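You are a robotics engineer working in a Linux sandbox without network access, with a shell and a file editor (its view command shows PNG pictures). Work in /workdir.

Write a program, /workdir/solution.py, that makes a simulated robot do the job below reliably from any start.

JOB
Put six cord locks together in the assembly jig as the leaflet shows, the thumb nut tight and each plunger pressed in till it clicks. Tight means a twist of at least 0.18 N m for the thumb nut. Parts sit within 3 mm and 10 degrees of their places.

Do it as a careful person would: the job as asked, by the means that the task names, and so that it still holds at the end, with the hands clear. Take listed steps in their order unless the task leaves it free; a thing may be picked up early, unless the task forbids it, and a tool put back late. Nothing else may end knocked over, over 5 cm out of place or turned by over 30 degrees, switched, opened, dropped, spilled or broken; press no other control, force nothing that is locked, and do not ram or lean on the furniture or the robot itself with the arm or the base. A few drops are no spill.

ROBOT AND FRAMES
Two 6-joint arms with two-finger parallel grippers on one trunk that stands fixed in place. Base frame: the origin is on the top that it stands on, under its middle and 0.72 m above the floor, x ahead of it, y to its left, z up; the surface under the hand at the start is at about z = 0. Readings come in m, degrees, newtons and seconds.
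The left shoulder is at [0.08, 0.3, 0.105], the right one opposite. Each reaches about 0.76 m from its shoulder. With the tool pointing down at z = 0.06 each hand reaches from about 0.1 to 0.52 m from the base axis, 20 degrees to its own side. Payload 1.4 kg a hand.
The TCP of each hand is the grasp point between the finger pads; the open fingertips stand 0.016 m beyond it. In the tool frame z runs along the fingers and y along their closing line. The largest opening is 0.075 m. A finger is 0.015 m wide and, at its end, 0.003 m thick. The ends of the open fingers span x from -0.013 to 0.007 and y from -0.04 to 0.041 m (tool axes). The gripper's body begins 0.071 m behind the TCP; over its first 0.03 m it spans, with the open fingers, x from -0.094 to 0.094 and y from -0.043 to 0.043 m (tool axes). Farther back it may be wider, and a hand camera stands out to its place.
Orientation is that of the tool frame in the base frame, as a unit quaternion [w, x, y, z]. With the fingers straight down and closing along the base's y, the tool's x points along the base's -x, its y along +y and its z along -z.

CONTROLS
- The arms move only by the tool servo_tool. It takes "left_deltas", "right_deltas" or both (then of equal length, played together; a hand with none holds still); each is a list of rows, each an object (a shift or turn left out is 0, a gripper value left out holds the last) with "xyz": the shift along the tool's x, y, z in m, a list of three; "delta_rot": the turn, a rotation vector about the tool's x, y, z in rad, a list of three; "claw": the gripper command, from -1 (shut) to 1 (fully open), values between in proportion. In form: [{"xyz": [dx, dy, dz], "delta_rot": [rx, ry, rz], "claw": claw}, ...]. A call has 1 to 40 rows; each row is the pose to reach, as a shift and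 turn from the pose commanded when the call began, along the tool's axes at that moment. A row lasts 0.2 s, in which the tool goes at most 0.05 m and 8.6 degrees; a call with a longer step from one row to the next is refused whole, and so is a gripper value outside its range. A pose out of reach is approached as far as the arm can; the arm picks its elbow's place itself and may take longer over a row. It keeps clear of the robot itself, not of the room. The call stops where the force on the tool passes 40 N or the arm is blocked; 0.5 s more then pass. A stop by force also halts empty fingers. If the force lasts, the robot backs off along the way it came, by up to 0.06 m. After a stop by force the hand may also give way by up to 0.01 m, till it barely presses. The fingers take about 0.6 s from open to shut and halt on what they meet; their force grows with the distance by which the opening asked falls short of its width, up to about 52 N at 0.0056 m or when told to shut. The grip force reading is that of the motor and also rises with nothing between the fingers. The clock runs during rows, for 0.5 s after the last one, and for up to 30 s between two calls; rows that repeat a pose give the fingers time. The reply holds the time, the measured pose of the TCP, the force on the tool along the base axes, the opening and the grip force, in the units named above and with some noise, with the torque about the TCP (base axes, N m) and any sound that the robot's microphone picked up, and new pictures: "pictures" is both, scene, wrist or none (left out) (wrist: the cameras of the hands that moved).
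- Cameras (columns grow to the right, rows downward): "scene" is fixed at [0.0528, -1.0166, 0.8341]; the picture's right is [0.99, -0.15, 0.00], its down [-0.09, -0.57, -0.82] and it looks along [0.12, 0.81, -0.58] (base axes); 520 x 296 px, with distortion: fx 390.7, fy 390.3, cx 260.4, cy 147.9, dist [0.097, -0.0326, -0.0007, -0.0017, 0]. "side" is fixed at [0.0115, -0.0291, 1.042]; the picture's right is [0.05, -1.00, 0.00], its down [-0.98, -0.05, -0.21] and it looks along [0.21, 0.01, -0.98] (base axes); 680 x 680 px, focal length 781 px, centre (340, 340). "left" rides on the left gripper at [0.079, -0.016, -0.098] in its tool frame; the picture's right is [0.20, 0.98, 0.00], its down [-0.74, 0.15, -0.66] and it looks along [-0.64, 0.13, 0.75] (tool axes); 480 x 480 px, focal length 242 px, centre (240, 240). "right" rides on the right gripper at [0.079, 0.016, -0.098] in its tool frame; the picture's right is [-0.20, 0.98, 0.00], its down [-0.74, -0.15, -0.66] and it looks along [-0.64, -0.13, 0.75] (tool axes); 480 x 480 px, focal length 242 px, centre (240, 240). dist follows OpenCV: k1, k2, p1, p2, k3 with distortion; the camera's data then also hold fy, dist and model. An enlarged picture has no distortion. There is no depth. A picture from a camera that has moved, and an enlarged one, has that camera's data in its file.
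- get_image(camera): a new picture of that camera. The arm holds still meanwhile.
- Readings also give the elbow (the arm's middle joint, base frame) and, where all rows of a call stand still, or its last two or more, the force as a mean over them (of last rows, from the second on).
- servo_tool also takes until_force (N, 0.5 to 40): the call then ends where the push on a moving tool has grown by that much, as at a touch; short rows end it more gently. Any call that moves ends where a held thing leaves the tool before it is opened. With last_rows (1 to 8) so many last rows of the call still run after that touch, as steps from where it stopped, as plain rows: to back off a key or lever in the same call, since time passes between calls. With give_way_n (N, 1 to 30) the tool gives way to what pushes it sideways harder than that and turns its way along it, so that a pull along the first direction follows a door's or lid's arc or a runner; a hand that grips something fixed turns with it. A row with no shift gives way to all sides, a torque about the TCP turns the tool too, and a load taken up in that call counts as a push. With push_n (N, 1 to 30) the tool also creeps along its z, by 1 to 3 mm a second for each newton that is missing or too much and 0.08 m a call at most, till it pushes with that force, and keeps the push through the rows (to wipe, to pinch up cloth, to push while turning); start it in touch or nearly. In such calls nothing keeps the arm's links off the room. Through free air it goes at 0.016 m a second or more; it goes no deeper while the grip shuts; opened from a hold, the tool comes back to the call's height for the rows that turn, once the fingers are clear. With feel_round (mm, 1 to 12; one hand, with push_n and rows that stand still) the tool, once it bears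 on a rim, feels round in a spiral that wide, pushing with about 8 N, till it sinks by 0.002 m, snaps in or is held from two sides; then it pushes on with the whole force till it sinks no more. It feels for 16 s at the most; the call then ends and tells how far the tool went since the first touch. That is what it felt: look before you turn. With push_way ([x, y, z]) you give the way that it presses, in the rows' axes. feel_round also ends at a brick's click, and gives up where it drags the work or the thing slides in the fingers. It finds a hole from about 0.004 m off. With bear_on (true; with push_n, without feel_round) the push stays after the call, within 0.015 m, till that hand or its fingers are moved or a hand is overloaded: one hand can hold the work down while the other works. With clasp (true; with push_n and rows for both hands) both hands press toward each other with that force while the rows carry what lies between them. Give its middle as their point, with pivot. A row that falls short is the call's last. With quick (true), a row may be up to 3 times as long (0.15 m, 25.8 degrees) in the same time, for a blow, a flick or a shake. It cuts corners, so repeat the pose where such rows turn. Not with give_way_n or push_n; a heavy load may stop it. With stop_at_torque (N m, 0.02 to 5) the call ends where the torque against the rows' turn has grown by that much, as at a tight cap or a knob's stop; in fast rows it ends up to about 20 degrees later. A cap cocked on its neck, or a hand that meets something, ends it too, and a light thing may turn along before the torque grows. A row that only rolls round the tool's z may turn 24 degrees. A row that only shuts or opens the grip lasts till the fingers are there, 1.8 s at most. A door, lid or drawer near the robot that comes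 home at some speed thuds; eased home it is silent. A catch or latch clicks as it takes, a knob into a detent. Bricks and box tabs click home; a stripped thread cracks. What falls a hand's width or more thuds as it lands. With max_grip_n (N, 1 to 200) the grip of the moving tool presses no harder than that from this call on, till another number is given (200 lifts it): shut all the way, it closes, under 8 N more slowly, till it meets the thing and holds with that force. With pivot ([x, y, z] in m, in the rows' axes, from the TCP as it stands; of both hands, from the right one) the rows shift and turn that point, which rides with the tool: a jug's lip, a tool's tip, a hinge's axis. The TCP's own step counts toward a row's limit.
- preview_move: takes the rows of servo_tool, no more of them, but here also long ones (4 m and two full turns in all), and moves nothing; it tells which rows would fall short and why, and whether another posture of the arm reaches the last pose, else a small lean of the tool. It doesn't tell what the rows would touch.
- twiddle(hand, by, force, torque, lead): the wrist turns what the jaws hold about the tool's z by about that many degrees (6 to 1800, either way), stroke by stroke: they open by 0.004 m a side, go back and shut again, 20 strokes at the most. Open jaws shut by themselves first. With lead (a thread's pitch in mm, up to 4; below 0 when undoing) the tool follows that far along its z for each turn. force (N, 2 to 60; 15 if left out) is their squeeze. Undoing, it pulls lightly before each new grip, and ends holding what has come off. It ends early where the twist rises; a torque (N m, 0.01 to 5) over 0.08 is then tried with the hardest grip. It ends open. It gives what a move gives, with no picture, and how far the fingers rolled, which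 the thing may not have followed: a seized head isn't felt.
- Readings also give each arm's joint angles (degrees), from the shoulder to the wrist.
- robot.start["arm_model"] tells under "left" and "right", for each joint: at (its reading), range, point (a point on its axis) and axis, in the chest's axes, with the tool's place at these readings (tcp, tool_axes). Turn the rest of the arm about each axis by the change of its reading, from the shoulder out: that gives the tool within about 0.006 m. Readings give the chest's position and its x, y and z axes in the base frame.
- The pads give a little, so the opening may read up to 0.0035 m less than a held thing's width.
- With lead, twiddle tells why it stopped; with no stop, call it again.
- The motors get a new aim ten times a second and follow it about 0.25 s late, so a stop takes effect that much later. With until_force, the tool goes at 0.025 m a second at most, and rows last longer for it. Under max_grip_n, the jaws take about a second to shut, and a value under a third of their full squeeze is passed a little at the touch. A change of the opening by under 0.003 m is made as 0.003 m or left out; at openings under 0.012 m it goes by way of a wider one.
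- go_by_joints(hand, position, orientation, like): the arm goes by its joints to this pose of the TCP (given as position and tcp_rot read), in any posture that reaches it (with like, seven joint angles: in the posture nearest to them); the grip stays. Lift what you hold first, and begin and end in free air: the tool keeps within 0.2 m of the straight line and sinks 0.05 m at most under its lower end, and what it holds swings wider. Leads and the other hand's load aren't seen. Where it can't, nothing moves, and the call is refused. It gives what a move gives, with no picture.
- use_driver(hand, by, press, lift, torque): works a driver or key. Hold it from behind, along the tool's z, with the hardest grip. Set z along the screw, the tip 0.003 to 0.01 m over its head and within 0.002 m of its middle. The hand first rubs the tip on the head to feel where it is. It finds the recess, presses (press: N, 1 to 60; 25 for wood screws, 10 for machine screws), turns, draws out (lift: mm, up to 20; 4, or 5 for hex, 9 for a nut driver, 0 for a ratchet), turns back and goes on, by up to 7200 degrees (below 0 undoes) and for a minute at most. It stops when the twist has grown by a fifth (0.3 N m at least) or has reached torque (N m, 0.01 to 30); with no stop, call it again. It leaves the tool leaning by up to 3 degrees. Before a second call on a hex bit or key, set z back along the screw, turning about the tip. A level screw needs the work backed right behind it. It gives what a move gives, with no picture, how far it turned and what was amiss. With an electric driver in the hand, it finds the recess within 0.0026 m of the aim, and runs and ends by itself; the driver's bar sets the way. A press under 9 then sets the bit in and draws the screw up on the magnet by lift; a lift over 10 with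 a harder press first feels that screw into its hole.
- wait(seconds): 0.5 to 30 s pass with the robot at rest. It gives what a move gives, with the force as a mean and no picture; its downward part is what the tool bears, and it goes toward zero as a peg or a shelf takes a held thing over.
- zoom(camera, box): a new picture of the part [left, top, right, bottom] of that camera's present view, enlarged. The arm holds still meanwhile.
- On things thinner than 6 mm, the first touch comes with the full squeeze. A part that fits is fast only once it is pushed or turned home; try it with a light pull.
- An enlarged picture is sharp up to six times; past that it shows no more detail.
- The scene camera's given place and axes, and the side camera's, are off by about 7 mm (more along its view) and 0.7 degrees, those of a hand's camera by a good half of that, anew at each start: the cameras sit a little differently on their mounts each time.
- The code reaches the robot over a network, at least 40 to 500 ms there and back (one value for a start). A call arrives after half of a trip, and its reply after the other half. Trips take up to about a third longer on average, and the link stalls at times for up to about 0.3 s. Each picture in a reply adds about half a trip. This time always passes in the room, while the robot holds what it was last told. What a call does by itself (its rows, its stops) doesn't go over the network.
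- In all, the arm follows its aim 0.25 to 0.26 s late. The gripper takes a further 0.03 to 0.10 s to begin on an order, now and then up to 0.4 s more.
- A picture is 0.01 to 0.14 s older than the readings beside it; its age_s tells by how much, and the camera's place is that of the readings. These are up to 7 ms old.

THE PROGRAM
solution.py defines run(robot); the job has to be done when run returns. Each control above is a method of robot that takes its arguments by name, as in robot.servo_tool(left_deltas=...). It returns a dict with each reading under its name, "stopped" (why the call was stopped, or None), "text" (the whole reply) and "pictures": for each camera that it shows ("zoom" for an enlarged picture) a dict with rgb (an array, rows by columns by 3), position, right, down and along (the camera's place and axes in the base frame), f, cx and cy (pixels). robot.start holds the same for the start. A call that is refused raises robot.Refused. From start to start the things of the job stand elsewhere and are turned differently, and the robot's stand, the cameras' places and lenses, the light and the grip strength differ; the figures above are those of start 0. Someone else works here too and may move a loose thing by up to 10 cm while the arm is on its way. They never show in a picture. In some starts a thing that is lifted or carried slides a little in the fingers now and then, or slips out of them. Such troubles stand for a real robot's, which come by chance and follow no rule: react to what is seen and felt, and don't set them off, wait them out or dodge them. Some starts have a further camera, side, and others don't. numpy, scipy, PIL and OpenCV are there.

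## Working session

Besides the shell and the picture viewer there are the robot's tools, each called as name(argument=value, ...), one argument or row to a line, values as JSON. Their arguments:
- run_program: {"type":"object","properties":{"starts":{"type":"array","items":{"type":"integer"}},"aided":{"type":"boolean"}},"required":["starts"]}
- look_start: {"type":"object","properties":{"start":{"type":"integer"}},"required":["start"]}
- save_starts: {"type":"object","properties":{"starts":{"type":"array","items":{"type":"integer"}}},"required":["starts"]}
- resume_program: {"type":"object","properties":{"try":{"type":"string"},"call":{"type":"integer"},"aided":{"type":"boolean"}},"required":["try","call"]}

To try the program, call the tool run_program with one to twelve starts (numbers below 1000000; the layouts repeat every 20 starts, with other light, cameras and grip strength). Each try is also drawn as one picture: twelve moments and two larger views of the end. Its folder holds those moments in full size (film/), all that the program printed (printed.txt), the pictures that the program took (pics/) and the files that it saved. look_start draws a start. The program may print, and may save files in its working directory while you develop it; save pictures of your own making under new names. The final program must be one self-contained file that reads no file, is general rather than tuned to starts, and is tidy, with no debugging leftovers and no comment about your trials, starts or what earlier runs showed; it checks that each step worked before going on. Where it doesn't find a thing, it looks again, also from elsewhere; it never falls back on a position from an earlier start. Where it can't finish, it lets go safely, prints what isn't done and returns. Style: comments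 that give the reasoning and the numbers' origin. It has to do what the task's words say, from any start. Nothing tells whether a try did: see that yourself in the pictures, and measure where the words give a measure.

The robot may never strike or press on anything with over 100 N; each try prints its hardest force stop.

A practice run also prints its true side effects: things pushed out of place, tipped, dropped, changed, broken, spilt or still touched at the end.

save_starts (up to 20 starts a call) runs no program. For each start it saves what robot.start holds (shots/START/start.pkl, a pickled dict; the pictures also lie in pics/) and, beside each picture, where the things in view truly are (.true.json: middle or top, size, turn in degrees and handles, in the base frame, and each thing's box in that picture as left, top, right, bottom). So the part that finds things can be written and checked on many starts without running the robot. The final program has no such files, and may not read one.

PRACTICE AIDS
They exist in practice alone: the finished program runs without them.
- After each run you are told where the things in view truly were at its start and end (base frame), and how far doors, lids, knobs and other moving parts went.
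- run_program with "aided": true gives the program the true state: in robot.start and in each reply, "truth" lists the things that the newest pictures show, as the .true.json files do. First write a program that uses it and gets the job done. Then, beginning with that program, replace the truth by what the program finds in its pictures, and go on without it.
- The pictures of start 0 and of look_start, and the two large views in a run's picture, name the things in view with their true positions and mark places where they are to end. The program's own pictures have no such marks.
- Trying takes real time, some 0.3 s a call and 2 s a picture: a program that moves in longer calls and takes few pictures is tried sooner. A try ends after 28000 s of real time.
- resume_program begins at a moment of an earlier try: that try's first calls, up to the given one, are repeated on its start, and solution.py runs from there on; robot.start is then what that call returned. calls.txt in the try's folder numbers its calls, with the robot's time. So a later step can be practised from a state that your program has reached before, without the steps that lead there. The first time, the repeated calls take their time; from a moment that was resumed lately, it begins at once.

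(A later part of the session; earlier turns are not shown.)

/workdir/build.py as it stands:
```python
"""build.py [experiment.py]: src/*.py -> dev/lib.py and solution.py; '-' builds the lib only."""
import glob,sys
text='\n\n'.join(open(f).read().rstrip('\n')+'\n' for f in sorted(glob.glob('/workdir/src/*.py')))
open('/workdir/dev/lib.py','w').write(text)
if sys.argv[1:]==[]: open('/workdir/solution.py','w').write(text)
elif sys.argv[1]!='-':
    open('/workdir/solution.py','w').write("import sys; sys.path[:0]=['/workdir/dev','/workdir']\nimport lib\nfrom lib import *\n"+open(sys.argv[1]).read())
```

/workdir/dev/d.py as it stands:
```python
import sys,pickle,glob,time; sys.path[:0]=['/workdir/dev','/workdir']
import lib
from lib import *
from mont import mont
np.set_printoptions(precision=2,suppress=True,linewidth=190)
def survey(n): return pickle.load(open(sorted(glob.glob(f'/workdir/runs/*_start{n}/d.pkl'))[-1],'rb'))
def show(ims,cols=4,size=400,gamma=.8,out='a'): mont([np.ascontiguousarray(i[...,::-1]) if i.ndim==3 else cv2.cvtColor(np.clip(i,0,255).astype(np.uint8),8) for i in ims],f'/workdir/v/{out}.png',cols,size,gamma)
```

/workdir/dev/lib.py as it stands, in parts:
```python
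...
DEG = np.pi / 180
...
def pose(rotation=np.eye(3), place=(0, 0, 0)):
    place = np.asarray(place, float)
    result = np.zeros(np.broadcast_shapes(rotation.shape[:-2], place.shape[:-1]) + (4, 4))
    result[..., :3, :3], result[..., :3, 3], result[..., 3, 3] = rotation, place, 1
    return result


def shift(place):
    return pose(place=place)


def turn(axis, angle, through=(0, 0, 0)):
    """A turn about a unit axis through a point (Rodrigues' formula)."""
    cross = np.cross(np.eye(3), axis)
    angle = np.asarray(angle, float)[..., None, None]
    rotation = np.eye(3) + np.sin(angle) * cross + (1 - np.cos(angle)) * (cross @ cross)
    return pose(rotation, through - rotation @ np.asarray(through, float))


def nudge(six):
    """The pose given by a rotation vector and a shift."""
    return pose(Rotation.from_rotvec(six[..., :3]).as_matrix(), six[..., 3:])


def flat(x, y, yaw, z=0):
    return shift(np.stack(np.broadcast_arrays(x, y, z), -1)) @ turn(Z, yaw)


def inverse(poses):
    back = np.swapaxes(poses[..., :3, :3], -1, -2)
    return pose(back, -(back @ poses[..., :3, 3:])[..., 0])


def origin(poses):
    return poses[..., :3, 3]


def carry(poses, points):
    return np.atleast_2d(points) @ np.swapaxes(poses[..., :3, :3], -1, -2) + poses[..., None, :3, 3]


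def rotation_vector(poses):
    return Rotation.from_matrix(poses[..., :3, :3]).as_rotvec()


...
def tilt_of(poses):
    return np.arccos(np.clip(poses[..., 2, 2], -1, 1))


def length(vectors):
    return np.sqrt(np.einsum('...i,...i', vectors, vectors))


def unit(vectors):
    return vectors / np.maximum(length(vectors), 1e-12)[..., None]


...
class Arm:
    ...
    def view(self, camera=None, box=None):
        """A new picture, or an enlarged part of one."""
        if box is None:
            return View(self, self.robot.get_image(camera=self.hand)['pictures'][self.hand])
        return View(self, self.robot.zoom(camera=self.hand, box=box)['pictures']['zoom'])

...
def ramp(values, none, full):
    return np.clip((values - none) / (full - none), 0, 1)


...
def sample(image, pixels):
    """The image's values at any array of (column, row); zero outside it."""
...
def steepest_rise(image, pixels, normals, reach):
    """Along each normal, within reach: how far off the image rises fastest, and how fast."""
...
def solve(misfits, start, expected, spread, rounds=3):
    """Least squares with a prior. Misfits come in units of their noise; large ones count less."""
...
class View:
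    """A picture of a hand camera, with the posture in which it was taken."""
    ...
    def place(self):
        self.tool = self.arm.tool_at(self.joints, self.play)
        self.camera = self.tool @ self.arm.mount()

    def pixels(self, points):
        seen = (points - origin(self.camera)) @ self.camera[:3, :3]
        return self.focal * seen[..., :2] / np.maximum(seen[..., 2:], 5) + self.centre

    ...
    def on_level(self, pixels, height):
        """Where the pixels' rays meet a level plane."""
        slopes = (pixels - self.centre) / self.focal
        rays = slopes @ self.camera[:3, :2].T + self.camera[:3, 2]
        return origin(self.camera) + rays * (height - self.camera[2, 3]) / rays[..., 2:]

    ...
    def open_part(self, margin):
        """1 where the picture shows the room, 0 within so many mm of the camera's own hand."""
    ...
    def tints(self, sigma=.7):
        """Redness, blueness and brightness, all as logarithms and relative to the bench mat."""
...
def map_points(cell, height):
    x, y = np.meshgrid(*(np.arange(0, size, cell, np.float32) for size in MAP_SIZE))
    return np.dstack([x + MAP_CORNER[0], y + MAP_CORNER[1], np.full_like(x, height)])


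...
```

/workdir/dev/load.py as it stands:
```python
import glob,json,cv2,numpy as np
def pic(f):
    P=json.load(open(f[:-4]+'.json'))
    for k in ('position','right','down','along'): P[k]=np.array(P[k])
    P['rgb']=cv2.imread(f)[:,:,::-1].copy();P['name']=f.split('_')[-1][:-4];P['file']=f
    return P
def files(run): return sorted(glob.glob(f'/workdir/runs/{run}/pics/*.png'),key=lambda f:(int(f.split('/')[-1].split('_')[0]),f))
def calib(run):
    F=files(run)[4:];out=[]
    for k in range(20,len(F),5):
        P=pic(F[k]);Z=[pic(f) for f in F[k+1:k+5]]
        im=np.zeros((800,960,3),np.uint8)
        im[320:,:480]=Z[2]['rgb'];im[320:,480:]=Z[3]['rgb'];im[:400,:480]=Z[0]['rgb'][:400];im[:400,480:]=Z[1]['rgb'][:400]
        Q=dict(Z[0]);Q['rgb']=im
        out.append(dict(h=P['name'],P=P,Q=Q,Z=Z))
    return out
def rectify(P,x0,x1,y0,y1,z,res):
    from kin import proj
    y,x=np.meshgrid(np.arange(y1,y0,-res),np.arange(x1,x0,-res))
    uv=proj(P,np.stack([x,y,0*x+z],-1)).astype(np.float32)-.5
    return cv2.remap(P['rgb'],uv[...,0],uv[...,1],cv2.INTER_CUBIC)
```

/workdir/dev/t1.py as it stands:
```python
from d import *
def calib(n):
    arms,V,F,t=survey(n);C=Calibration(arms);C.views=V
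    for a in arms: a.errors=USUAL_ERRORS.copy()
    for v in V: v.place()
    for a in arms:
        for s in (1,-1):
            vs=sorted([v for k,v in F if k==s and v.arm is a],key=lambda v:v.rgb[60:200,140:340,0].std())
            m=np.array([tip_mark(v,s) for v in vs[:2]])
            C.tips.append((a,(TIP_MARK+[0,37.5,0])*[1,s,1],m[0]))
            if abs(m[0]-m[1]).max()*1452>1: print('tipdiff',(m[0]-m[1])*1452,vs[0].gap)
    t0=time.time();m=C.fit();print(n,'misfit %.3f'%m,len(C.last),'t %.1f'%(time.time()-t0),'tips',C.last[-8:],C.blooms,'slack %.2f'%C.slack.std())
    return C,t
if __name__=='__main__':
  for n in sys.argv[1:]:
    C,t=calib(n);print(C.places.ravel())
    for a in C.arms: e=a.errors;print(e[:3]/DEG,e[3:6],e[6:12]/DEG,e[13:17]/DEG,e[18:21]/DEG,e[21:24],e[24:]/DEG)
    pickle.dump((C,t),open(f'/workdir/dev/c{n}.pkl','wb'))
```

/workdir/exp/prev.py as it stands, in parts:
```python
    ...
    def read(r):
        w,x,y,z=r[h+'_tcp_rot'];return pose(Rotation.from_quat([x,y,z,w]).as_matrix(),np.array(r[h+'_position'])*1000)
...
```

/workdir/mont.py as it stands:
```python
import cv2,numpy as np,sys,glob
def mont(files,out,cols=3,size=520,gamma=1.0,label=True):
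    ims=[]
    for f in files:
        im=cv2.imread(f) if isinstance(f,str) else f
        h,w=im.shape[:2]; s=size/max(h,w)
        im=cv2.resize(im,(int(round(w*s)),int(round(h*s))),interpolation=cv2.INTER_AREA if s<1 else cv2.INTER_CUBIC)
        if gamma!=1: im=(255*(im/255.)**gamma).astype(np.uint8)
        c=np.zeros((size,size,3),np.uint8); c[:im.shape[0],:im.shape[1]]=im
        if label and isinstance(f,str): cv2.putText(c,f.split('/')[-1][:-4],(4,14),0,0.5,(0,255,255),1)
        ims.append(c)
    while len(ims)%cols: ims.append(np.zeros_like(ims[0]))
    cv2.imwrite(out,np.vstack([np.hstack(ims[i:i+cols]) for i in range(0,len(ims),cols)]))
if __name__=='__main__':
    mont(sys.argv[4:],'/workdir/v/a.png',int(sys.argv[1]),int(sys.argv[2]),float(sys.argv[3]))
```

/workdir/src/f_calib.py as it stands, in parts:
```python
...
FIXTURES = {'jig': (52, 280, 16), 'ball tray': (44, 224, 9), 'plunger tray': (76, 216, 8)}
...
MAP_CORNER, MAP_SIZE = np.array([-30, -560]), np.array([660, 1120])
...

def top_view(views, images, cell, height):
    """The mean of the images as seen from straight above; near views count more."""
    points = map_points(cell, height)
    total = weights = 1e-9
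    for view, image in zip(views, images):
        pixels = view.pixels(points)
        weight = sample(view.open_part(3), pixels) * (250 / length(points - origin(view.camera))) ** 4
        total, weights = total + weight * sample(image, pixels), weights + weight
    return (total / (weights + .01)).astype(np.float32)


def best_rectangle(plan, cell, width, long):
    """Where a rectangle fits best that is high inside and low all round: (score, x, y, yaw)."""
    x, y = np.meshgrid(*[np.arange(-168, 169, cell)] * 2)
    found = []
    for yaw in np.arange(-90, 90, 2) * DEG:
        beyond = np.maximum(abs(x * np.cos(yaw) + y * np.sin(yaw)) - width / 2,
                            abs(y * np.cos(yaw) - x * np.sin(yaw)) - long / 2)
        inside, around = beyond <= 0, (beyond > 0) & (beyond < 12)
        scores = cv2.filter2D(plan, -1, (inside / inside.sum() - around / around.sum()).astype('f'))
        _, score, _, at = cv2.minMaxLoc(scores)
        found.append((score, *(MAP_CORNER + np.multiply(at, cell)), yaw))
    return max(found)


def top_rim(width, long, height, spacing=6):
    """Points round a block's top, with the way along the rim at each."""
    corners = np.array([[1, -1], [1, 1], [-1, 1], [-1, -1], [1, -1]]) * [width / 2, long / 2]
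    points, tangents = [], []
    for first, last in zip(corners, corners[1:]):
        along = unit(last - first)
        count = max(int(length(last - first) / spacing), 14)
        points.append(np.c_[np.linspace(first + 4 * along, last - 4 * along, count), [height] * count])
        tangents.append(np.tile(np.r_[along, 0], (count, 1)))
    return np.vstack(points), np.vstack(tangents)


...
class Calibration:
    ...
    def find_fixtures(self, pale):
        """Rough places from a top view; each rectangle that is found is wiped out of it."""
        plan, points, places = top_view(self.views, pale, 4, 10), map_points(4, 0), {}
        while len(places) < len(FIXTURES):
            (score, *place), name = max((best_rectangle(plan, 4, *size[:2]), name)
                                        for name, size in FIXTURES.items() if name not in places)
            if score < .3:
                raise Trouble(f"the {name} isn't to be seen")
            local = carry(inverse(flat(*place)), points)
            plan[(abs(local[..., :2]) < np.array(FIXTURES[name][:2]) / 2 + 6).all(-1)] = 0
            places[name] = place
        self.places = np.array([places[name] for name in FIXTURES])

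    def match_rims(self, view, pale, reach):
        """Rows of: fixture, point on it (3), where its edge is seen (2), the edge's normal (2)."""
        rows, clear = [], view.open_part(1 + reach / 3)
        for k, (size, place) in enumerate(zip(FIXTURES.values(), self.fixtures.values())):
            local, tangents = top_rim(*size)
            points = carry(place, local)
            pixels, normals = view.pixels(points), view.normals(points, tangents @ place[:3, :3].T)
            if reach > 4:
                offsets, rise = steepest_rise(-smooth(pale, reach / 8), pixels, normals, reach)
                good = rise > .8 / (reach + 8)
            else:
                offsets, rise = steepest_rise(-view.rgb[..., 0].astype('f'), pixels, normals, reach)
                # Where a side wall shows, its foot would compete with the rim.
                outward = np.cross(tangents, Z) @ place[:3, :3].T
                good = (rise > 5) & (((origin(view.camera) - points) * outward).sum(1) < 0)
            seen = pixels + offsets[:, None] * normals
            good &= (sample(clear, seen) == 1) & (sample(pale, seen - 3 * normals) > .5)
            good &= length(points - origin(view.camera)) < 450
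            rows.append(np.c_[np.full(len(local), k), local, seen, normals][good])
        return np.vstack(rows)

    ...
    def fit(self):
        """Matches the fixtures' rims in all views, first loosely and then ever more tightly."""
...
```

run_program(
  starts=[0,5],
  aided=true,
)

```text
start 0: the program ran to its end; ended at 93 s after 48 calls; force stops 0; side effects: none; picture: runs/014_start0/film.png
truly, at the start (base frame, m): keeper bar middle [0.39, 0.098, 0.006], turned -90.0 degrees; cord lock ball middle [0.442, 0.092, 0.01], turned -42.0 degrees; small spring middle [0.445, 0.021, 0.005], turned -56.0 degrees; cord lock ball middle [0.205, 0.182, 0.01], turned 73.0 degrees; cord lock ball middle [0.233, 0.309, 0.01], turned 35.0 degrees; small spring middle [0.467, -0.262, 0.005], turned -94.0 degrees; cord lock ball middle [0.191, 0.134, 0.009], turned 77.0 degrees; cord lock ball middle [0.337, -0.031, 0.01], turned -153.0 degrees; cord lock ball middle [0.394, -0.177, 0.01], turned -115.0 degrees; thumb nut middle [0.242, -0.21, 0.008], turned 103.0 degrees; loose plunger middle [0.148, 0.219, 0.006], turned -16.0 degrees; loose plunger middle [0.264, -0.024, 0.006], turned 167.0 degrees; loose plunger middle [0.419, -0.069, 0.006], turned 51.0 degrees; loose plunger middle [0.164, -0.045, 0.006], turned 70.0 degrees; loose plunger middle [0.42, -0.233, 0.006], turned 146.0 degrees; loose plunger middle [0.075, -0.09, 0.006], turned -165.0 degrees
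truly, at the end (base frame, m): keeper bar middle [0.39, 0.098, 0.006], turned -90.0 degrees; cord lock ball middle [0.442, 0.092, 0.01], turned -42.0 degrees; small spring middle [0.445, 0.021, 0.005], turned -56.0 degrees; cord lock ball middle [0.205, 0.182, 0.01], turned 73.0 degrees; cord lock ball middle [0.233, 0.309, 0.01], turned 35.0 degrees; small spring middle [0.467, -0.262, 0.005], turned -94.0 degrees; cord lock ball middle [0.191, 0.134, 0.009], turned 77.0 degrees; cord lock ball middle [0.337, -0.031, 0.01], turned -153.0 degrees; cord lock ball middle [0.394, -0.177, 0.01], turned -115.0 degrees; thumb nut middle [0.242, -0.21, 0.008], turned 103.0 degrees; loose plunger middle [0.148, 0.219, 0.006], turned -16.0 degrees; loose plunger middle [0.264, -0.024, 0.006], turned 167.0 degrees; loose plunger middle [0.419, -0.069, 0.006], turned 51.0 degrees; loose plunger middle [0.164, -0.045, 0.006], turned 70.0 degrees; loose plunger middle [0.42, -0.233, 0.006], turned 146.0 degrees; loose plunger middle [0.075, -0.09, 0.006], turned -165.0 degrees
[1.8 4.3]

start 5: the program ran to its end; ended at 91 s after 48 calls; force stops 0; side effects: none; picture: runs/014_start5/film.png
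truly, at the start (base frame, m): keeper bar middle [0.431, 0.219, 0.006], turned -90.0 degrees; cord lock ball middle [0.199, 0.1, 0.01], turned 65.0 degrees; cord lock ball middle [0.495, 0.066, 0.01], turned 85.0 degrees; cord lock ball middle [0.197, 0.188, 0.01], turned -75.0 degrees; cord lock ball middle [0.493, 0.161, 0.01], turned 41.0 degrees; cord lock ball middle [0.2, 0.282, 0.01], turned 54.0 degrees; cord lock ball middle [0.323, -0.029, 0.01], turned -115.0 degrees; small spring middle [0.493, -0.083, 0.005], turned 76.0 degrees; thumb nut middle [0.195, 0.047, 0.008], turned 79.0 degrees; loose plunger middle [0.284, 0.26, 0.006], turned -178.0 degrees; loose plunger middle [0.218, -0.22, 0.006], turned 140.0 degrees; loose plunger middle [0.459, -0.127, 0.006], turned 100.0 degrees; loose plunger middle [0.494, -0.19, 0.006], turned -34.0 degrees; loose plunger middle [0.496, -0.143, 0.006], turned 80.0 degrees; loose plunger middle [0.196, -0.049, 0.006], turned -107.0 degrees; sample tube middle [0.377, -0.282, 0.033], turned 47.0 degrees
truly, at the end (base frame, m): keeper bar middle [0.431, 0.219, 0.006], turned -90.0 degrees; cord lock ball middle [0.199, 0.1, 0.01], turned 65.0 degrees; small spring middle [0.308, 0.186, 0.005], turned -15.0 degrees; cord lock ball middle [0.495, 0.066, 0.01], turned 85.0 degrees; cord lock ball middle [0.197, 0.188, 0.01], turned -75.0 degrees; cord lock ball middle [0.493, 0.161, 0.01], turned 41.0 degrees; cord lock ball middle [0.2, 0.282, 0.01], turned 54.0 degrees; cord lock ball middle [0.323, -0.029, 0.01], turned -115.0 degrees; small spring middle [0.493, -0.083, 0.005], turned 76.0 degrees; thumb nut middle [0.195, 0.047, 0.008], turned 79.0 degrees; loose plunger middle [0.284, 0.26, 0.006], turned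 -178.0 degrees; loose plunger middle [0.218, -0.22, 0.006], turned 140.0 degrees; loose plunger middle [0.459, -0.127, 0.006], turned 100.0 degrees; loose plunger middle [0.494, -0.19, 0.006], turned -34.0 degrees; loose plunger middle [0.496, -0.143, 0.006], turned 80.0 degrees; loose plunger middle [0.196, -0.049, 0.006], turned -107.0 degrees
[2.3 4.6]
```

```bash
cd /workdir && python3 - <<'E'
import re
s=open('src/f_calib.py').read()
a=s.index('def best_rectangle');b=s.index('def top_rim')
s=s[:a]+'''def best_rectangle(thing, ground, cell, width, long):
    """Where two top views best show a rectangle with ground on every side: (score, x, y, yaw)."""
    side = int(length(MAP_SIZE) / cell)
    across, along = (2 * round(size / cell / 2 - .5) + 1 for size in (width, long))
    found = []
    for yaw in np.arange(-90, 90, 1.5) * DEG:
        frame = flat(*(MAP_SIZE / 2 / cell), yaw) @ shift([-side / 2, -side / 2, 0])
        inside, around = (cv2.warpAffine(plan, frame[:2, [0, 1, 3]], (side, side),
                                         flags=cv2.WARP_INVERSE_MAP | cv2.INTER_LINEAR)
                          for plan in (thing, ground))
        scores = cv2.blur(inside, (across, along)) ** 2
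        for axis, size, strip in ((1, across, (3, along)), (0, along, (across, 3))):
            beside = .25 + .75 * cv2.blur(around, strip)
            scores *= np.sqrt(np.roll(beside, size // 2 + 2, axis) * np.roll(beside, -(size // 2) - 2, axis))
        _, score, _, at = cv2.minMaxLoc(scores)
        found.append((score, *(MAP_CORNER + cell * carry(frame, [*at, 0])[0, :2]), yaw))
    return max(found)


'''+s[b:]
s=s.replace('''def top_view(''','''def greenness(view):
    """Near 1 on the mat, in light or shade."""
    red, blue, _ = view.tints()
    return ramp(np.hypot(red, blue), .16, .08)


def top_view(''')
s=s.replace('''        while len(places) < len(FIXTURES):
            (score, *place), name = max((best_rectangle(plan, 4, *size[:2]), name)''','''        ground = top_view(self.views, map(greenness, self.views), 4, 5)
        while len(places) < len(FIXTURES):
            (score, *place), name = max((best_rectangle(plan, ground, 4, *size[:2]), name)''')
s=s.replace("            if score < .3:","            print(name, round(score, 2), end=' ')\n            if score < .15:")
s=s.replace('''                # Where a side wall shows, its foot would compete with the rim.
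                outward = np.cross(tangents, Z) @ place[:3, :3].T
                good = (rise > 5) & (((origin(view.camera) - points) * outward).sum(1) < 0)
''','''                # The foot of a side wall that shows only narrowly would blur into the rim.
                wall = ((view.pixels(points * [1, 1, 0]) - pixels) * normals).sum(1)
                good = (rise > 5) & ((wall < 0) | (wall > reach + 2))
''')
open('src/f_calib.py','w').write(s)
E
python3 build.py - && cd dev && cat > t2.py <<'E'
from t1 import *
from load import files,pic
def extra(n,C):
    F=files(f'007_start{n}')[4:][20::5];W,g=pickle.load(open(f'/workdir/dev/007_start{n}_b.pkl','rb'));out=[];last={}
    for k,(f,w) in enumerate(zip(F,W)):
        if k%40>=30: continue
        a=C.arms[k//40];v=View(a,pic(f));v.play=np.sign(v.joints[0]-last.get(a,0));last[a]=v.joints[0];v.place();v.true=pose(w['R'],w['t']*1000);out.append(v)
    return out
def evaluate(E):
    for v in E: v.place()
    A=np.array([carry(v.camera,[0,0,150])[0] for v in E]);B=np.array([carry(v.true,[0,0,150])[0] for v in E])
    x=solve(lambda x:(carry(flat(*x),A)-B).ravel(),np.zeros(3),np.zeros(3),np.array([50,50,1.]));e=carry(flat(*x),A)-B
    r=np.array([rotation_vector(flat(*x)@v.camera@inverse(v.true)) for v in E])/DEG
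    for k in (0,1):
        m=np.array([v.arm.side==1-2*k for v in E]);print('   err mean',e[m].mean(0),'sd',1.5*np.median(abs(e[m]-e[m].mean(0)),0),'rot',1.5*np.median(abs(r[m]),0))
if __name__=='__main__':
  for n in (0,5):
    C,t=calib(n);E=extra(n,C);evaluate(E)
    C.views=C.views+E[::5];print(C.fit(),len(C.last),C.last[-8:],C.slack.std());evaluate(E)
    C.views=C.views[:28]+E;print(C.fit(),len(C.last),C.last[-8:],C.slack.std());evaluate(E)
    for a in C.arms: e=a.errors;print(e[:3]/DEG,e[3:6],e[6:12]/DEG,e[13:17]/DEG,e[18:21]/DEG,e[21:24],e[24:]/DEG)
E
python3 t1.py 105; python3 t2.py
```

```text
tipdiff [-223.41  262.72] 75.0
tipdiff [ 1.51 31.02] 75.0
tipdiff [-193.5    48.27] 75.0
ball tray 0.67 plunger tray 0.45 jig 0.35 105 misfit 0.118 1978 t 2.4 tips [ 0.73 -0.2  -0.02  0.09 -0.16  0.93 -0.46 -0.3 ] [0.1  0.08] slack 0.28
[ 270.81   40.57   -0.01  361.47  154.93   -0.01  374.4  -110.12   -0.01]
[-0.27 -0.79 -0.76] [-0.91 -0.78  0.17] [-0.13  0.53 -0.02 -1.19  1.5   1.96] [ 0.03 -0.    1.05  1.18] [ 0.14  0.49 -0.05] [-0.53 -2.45  1.59] [-0.]
[ 0.23 -1.28 -0.53] [ 0.83  0.87 -2.4 ] [-0.09  1.44 -0.49  0.18  0.13 -0.24] [-0.01  0.08  0.67  0.46] [ 0.08  0.4  -0.52] [-1.93 -2.79 -1.58] [0.01]
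tipdiff [-73.36 100.6 ] 75.0
tipdiff [199.51 265.28] 75.0
ball tray 0.54 plunger tray 0.43 jig 0.32 0 misfit 0.119 2085 t 2.6 tips [ 0.38 -0.11 -0.16 -0.12 -0.17  0.34 -0.29 -0.3 ] [0.26 0.42] slack 0.89
   err mean [ 0.08 -0.17  0.17] sd [0.45 0.49 0.28] rot [0.18 0.31 0.1 ]
   err mean [-0.1   0.16 -0.2 ] sd [0.78 0.52 0.4 ] rot [0.11 0.36 0.11]
0.1425242236318976 3873 [ 0.2  -0.1  -0.08 -0.08 -0.2   0.95 -0.67 -0.53] 1.0215191717320156
   err mean [-0.04 -0.13  0.1 ] sd [0.53 0.43 0.31] rot [0.12 0.2  0.13]
   err mean [0.05 0.13 0.29] sd [0.57 0.72 0.28] rot [0.16 0.14 0.12]
0.14600843669142638 9935 [ 0.38 -0.12 -0.2  -0.24 -0.13  0.76 -1.08 -0.21] 0.9616033783081733
   err mean [-0.03 -0.03 -0.01] sd [0.38 0.29 0.27] rot [0.05 0.22 0.09]
   err mean [0.04 0.02 0.01] sd [0.45 0.44 0.2 ] rot [0.04 0.24 0.09]
[ 0.25 -0.58  0.49] [-0.3   2.22 -1.1 ] [ 0.08 -0.21  0.06  0.41 -1.83 -3.3 ] [ 0.06 -0.01  0.82  1.29] [-0.23  0.03 -0.08] [ 0.18 -3.23  3.55] [0.08]
[-0.16 -0.38 -0.13] [-0.41 -1.54 -2.35] [-0.02 -0.21 -0.82  0.57  1.52 -1.63] [0.06 0.11 0.48 1.  ] [0.26 0.03 0.14] [ 1.98 -2.69  7.07] [0.06]
tipdiff [-208.79  230.12] 74.89999999999999
tipdiff [-43.03 218.74] 74.89999999999999
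tipdiff [-124.51  259.8 ] 74.89999999999999
ball tray 0.59 plunger tray 0.46 jig 0.36 5 misfit 0.121 1996 t 2.4 tips [ 0.25 -0.35  0.19  0.28 -0.19  0.44 -0.29 -0.29] [0.14 0.16] slack 0.48
   err mean [-0.11 -0.44 -0.13] sd [0.43 0.61 0.28] rot [0.18 0.31 0.14]
   err mean [ 0.11  0.23 -0.17] sd [0.62 1.01 0.29] rot [0.1  0.24 0.2 ]
0.14174389531372222 3522 [-0.09 -0.16  0.23  0.08 -0.16  0.42 -0.66 -0.39] 0.8121117902180158
   err mean [-0.07 -0.41  0.5 ] sd [0.5  0.69 0.67] rot [0.11 0.33 0.15]
   err mean [0.02 0.26 0.14] sd [0.5  0.72 0.22] rot [0.08 0.16 0.14]
0.1621116417306026 9671 [-0.08 -0.39  0.26 -0.05 -0.15  0.63 -0.9  -0.3 ] 1.0668554061984092
   err mean [-0.09 -0.04  0.27] sd [0.52 0.54 0.3 ] rot [0.05 0.24 0.13]
   err mean [ 0.07 -0.12  0.34] sd [0.53 0.66 0.22] rot [0.1  0.24 0.13]
[-0.04 -0.53 -0.82] [-0.91  0.04  0.32] [-0.14  0.11 -0.26 -0.99  1.4   1.82] [0.05 0.01 0.66 1.28] [-0.08  0.39  0.08] [ 2.23  2.19 -9.73] [0.06]
[-0.26 -0.88 -0.52] [ 0.79  0.01 -0.72] [-0.09  0.24  0.77  0.09  0.18 -0.21] [ 0.04 -0.09  0.73  0.86] [-0.1   0.12 -0.25] [ 0.22 -2.56 -1.72] [0.06]
```

```bash
cd /workdir && cat > src/g_shapes.py <<'E'
# ---------------------------------------------------------------------------------------------
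# The parts' shapes, measured in enlarged pictures, and how they are laid over a picture
# ---------------------------------------------------------------------------------------------

def loop(half_x, half_y, corner, z, count=40):
    """A rectangle with round corners, anticlockwise and evenly spaced."""
    angles = (np.arange(80) + .5) * 4.5 * DEG
    rays = np.c_[np.cos(angles), np.sin(angles)]
    ring = np.sign(rays) * [half_x - corner, half_y - corner] + corner * rays
    way = np.cumsum(length(ring - np.roll(ring, 1, 0)))
    stops = np.arange(count) * way[-1] / count
    return np.c_[tuple(np.interp(stops, way, c, period=way[-1]) for c in ring.T) + ([z] * count,)]


def circle(radius, z, count=40):
    return loop(radius, radius, radius, z, count)


def turned_part(*profile):
    return np.vstack([circle(radius, z, 48) for radius, z in profile])


def cross_holes(radius, half_y, z):
    """The two mouths of a cord hole along y."""
    return [carry(shift([0, 0, z]) @ turn(X, way * 90 * DEG), circle(radius, half_y, 24))
            for way in (1, -1)]


class Shape:
    def __init__(self, name, hulls, mouths):
        self.name = name
        self.hulls = hulls          # convex pieces, as points
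        self.mouths = mouths        # rims of dark holes, anticlockwise from outside
        self.points = np.vstack(hulls)

    def outlines(self, view, place):
        """Each piece's silhouette: the corners on the part and in the picture."""
        result = []
        for points in self.hulls:
            pixels = view.pixels(carry(place, points)).astype(np.float32)
            corners = cv2.convexHull(pixels, returnPoints=False)[:, 0]
            result.append((points[corners], pixels[corners]))
        return result

    def edges(self, view, place):
        """Points on the part where the picture goes from dark to bright, and which way."""
        outlines, points, normals = self.outlines(view, place), [], []
        for corners, pixels in outlines:
            way = np.cumsum(length(pixels - np.roll(pixels, 1, 0)))
            stops = np.arange(0, way[-1], max(way[-1] / 100, 3))
            local = np.c_[tuple(np.interp(stops, way, c, period=way[-1]) for c in corners.T)]
            seen = view.pixels(carry(place, local))
            along = unit(np.roll(seen, -1, 0) - np.roll(seen, 1, 0))
            bare = [all(other is pixels or cv2.pointPolygonTest(other, tuple(p), True) < -2
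                        for _, other in outlines) for p in seen]
            points.append(local[bare])
            normals.append(np.c_[along[:, 1], -along[:, 0]][bare])
        for rim in self.mouths:
            world = carry(place, rim)
            tangents = np.roll(world, -1, 0) - np.roll(world, 1, 0)
            facing = unit(np.cross(world[0] - world.mean(0), tangents[0]))
            if facing @ unit(origin(view.camera) - world[0]) > .45:
                points.append(rim)
                normals.append(view.normals(world, tangents))
        return np.vstack(points), np.vstack(normals)
E
python3 build.py - && cd dev && cat > old.py <<'E'
from d import *
from load import files,pic
def oldview(f):
    P=pic(f) if isinstance(f,str) else f;v=View.__new__(View);v.rgb=P['rgb'];v.focal=P['f'];v.centre=np.array([P['cx'],P['cy']])-.5
    v.camera=pose(Rotation.from_matrix(np.c_[P['right'],P['down'],P['along']]).as_matrix(),np.array(P['position'])*1000);return v
E
python3 - <<'E'
from old import *
V=[oldview(f'/workdir/runs/011_start1000/pics/{k:03d}_zoom.png') for k in (4,9,14,23,37)]+[oldview(f'/workdir/runs/007_start0/pics/{k:03d}_zoom.png') for k in (11,19)]
T=[v.tints(1) for v in V]
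show([v.rgb for v in V]+[128+t[0]*250 for t in T]+[60+t[1]*300 for t in T]+[190+t[2]*90 for t in T],7,250,1)
E
```

```text
(no output)
```

View /workdir/v/a.png

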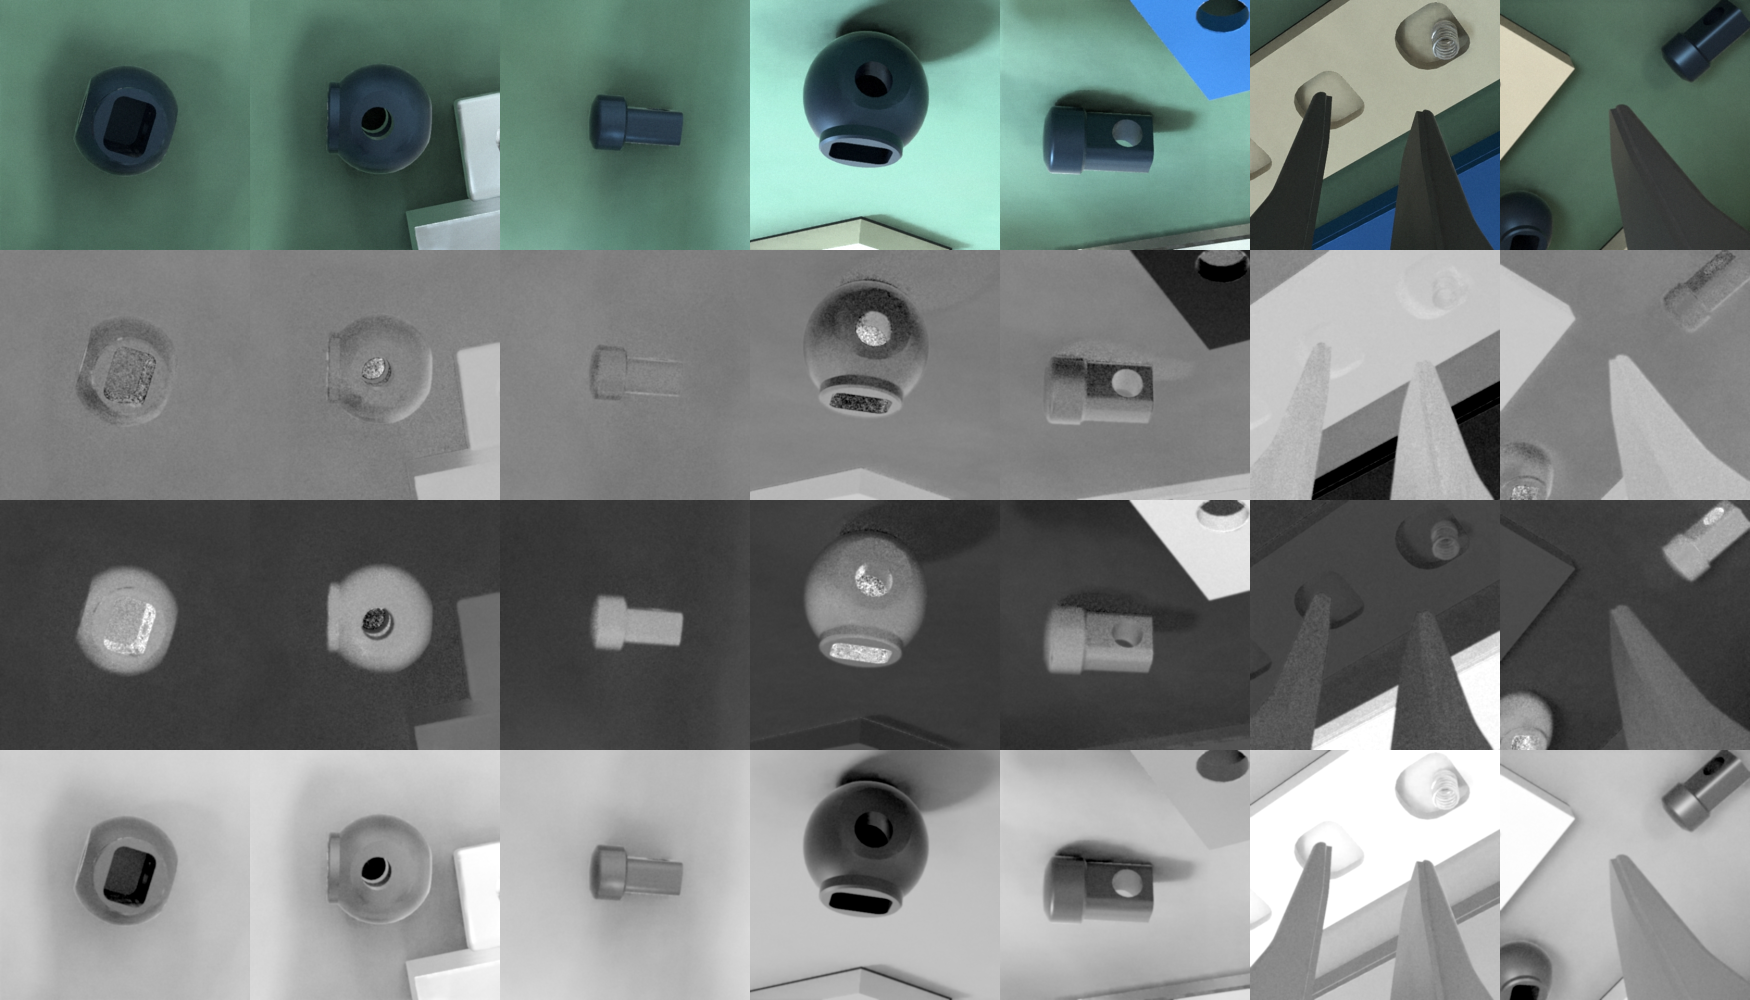

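```bash
cd /workdir && python3 - <<'E'
s=open('src/g_shapes.py').read()
s=s.replace('''        """Points on the part where the picture goes from dark to bright, and which way."""''','''        """Points on the part that show as edges, their normals, and which are on its outline."""''')
s=s.replace('''        for rim in self.mouths:
            world''','''        outer = sum(map(len, points))
        for rim in self.mouths:
            world''')
s=s.replace('''        return np.vstack(points), np.vstack(normals)''','''        return np.vstack(points), np.vstack(normals), np.arange(sum(map(len, points))) < outer''')
open('src/g_shapes.py','w').write(s)
E
python3 build.py - && cd dev && cat > dims.py <<'E'
from old import *
def ball(p):
    fl,bot,cr,top,sx,sy,sc,hr,hz=p
    sph=turned_part(*[(11*np.cos(a),11*np.sin(a)) for a in np.linspace(-np.arcsin(bot/11),.9,24)]);sph[:,1]=np.clip(sph[:,1],-fl,fl)
    return Shape('ball',[sph,turned_part((cr,8.4),(cr,top))],[loop(sx,sy,sc,top)]+cross_holes(hr,fl,hz))
def plunger(p):
    sx,sy,sc,sl,z1,r2,hr,hz,L=p
    return Shape('plunger',[np.vstack([loop(sx,sy,sc,z,80) for z in (0,sl)]),turned_part((6.5,sl),(6.5,z1),(r2,z1+1),(2.5,L-.2),(.1,L))],[])
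def meas(v,S,T,reach):
    P,N,outer=S.edges(v,T);px=v.pixels(carry(T,P));r,b,l=v.tints(1)
    o1,s1=steepest_rise(.5*l-b,px,N,reach);o2,s2=steepest_rise(np.exp(l)*3,px,N,reach);o=np.where(outer,o1,o2);s=np.where(outer,s1,s2);k=s>.025
    return P[k],(px+o[:,None]*N)[k],N[k],o[k],outer[k]
def fit(v,S,T,reaches=(20,12,8,5,3,3)):
    for reach in reaches:
        P,seen,N,o,_=meas(v,S,T,reach)
        T=T@nudge(solve(lambda x:((v.pixels(carry(T@nudge(x),P))-seen)*N).sum(1)/(reach/6),np.zeros(6),np.zeros(6),np.r_[[.1]*3,[5]*3]))
    return T
def cost(v,S,T):
    P,N,outer=S.edges(v,T);return
def draw(v,S,T):
    P,N,o=S.edges(v,T);px=v.pixels(carry(T,P));im=cv2.resize((255*(v.rgb/255)**.6).astype(np.uint8),None,fx=2,fy=2)
    for p in px: cv2.circle(im,tuple(((p*2+.5)*16).astype(int)),16,(255,60,0),-1,16,4)
    return cv2.getRectSubPix(im,(600,600),tuple(px.mean(0)*2))
if __name__=='__main__':
  ims=[]
  for make,p,ks,rests in ((ball,[9,10,7,10.5,5,4,1.5,3,0],(4,9,18,23),[shift([0,0,10]),shift([0,0,9])@turn(X,90*DEG)]),(plunger,[4.8,3.8,1.5,13,19,5.3,3,4,21],(14,37),[shift([0,0,6])@turn(Y,85*DEG)@shift([0,0,-11])])):
    V=[oldview(f'/workdir/runs/011_start1000/pics/{k:03d}_zoom.png') for k in ks];p=np.array(p,float);S=make(p);Ts=[]
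    for v in V:
        r,b,l=v.tints(2);n,lab,st,c=cv2.connectedComponentsWithStats(((b>.12)&(l<-.3)).astype(np.uint8));c=v.on_level(c[1+st[1:,4].argmax()],8)
        H=[fit(v,S,flat(c[0],c[1],y)@R,(10,5)) for R in rests for y in np.arange(0,360 if make is plunger or R[2,2]<.5 else 180,20)*DEG]
        Ts.append(fit(v,S,max(H,key=lambda T:(abs(meas(v,S,T,3)[3])<1.5).sum()/len(S.edges(v,T)[0]))))
    for it in range(4):
        S=make(p);M=[meas(v,S,T,6-it) for v,T in zip(V,Ts)]
        def f(x):
            S=make(p+x[:9]);o=[]
            for i,(v,T,(P,seen,N,_,outer)) in enumerate(zip(V,Ts,M)):
                T=T@nudge(x[9+6*i:15+6*i]);d=[]
                polys=[o_[1] for o_ in S.outlines(v,T)];rims=[v.pixels(carry(T,m)).astype('f') for m in S.mouths if np.cross(*(carry(T,m[[0,5]])-carry(T,m.mean(0))))@(origin(v.camera)-origin(T))>0]
                o+=[max(cv2.pointPolygonTest(q,tuple(s),True) for q in (polys if k else rims)) for s,k in zip(seen,outer)]
            return np.array(o)/.5
        z=np.zeros(9+6*len(V));x=solve(lambda x:f(x*30)/30 if 0 else f(x),z,z,np.r_[[3]*9,([1]*3+[30]*3)*len(V)]);p=p+x[:9];Ts=[T@nudge(x[9+6*i:15+6*i]) for i,T in enumerate(Ts)]
    print(p,np.median(abs(f(z)))*.5,[(origin(T).round(1),(tilt_of(T)/DEG).round(1)) for T in Ts]);ims+=[draw(v,make(p),T) for v,T in zip(V,Ts)]
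  show(ims,3,500,1)
E
time python3 dims.py
```

```text
[ 9.08  9.92  7.13 10.66  5.36  4.23  2.04  2.91  1.08] 0.48582865479178133 [(array([203.8, 184.1,  20.8]), np.float64(3.2)), (array([191. , 136.3,  19.7]), np.float64(93.3)), (array([229.8, 315.6,  21.3]), np.float64(75.6)), (array([222.9, 315.8,  10.4]), np.float64(91.5))]
[ 5.28  3.97  2.34 14.15 20.44  4.77  3.    4.   22.01] 0.228870994375703 [(array([160.4, 216.6,   8.7]), np.float64(86.6)), (array([421.7, -64.4,  10. ]), np.float64(83.4))]
real	0m4.900s
user	0m5.071s
sys	0m0.044s
```

View /workdir/v/a.png

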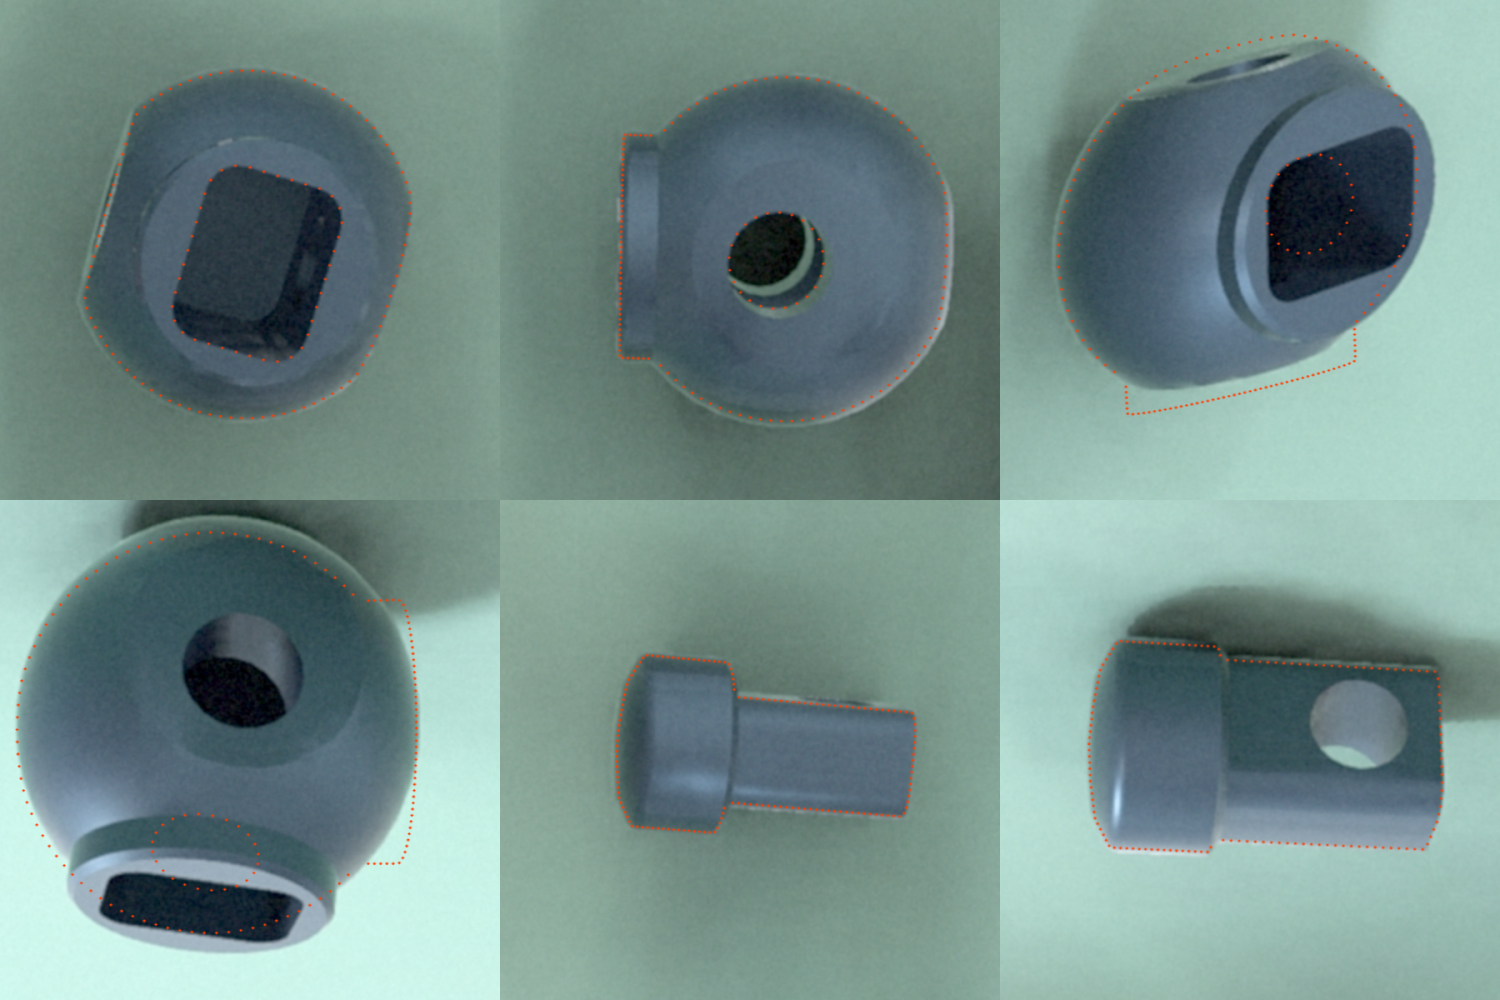

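```bash
cd /workdir/dev && python3 t1.py 100 >/dev/null; cat > t3.py <<'E'
from d import *
C,t=pickle.load(open(f'c{sys.argv[1]}.pkl','rb'));t0=time.time()
P=map_points(1,4);S=[];W=[]
for v in C.views:
    px=v.pixels(P);r,b,l=v.tints();d=length(P-origin(v.camera));w=(sample(v.open_part(3),px)==1)&(d<400)
    S.append(np.where(w,np.clip(sample(np.hypot(r,b),px)*800,0,254),255).astype(np.uint8))
S=np.sort(S,0);print(time.time()-t0)
G=top_view(C.views,map(greenness,C.views),1,4)
f=lambda a:a.T[::-1,::-1]
cv2.imwrite('/workdir/v/a.png',np.vstack([f(S[0]),f(S[1]),f(255-255*G).astype(np.uint8)]))
E
python3 t3.py 100
```

```text
1.1576299667358398
```

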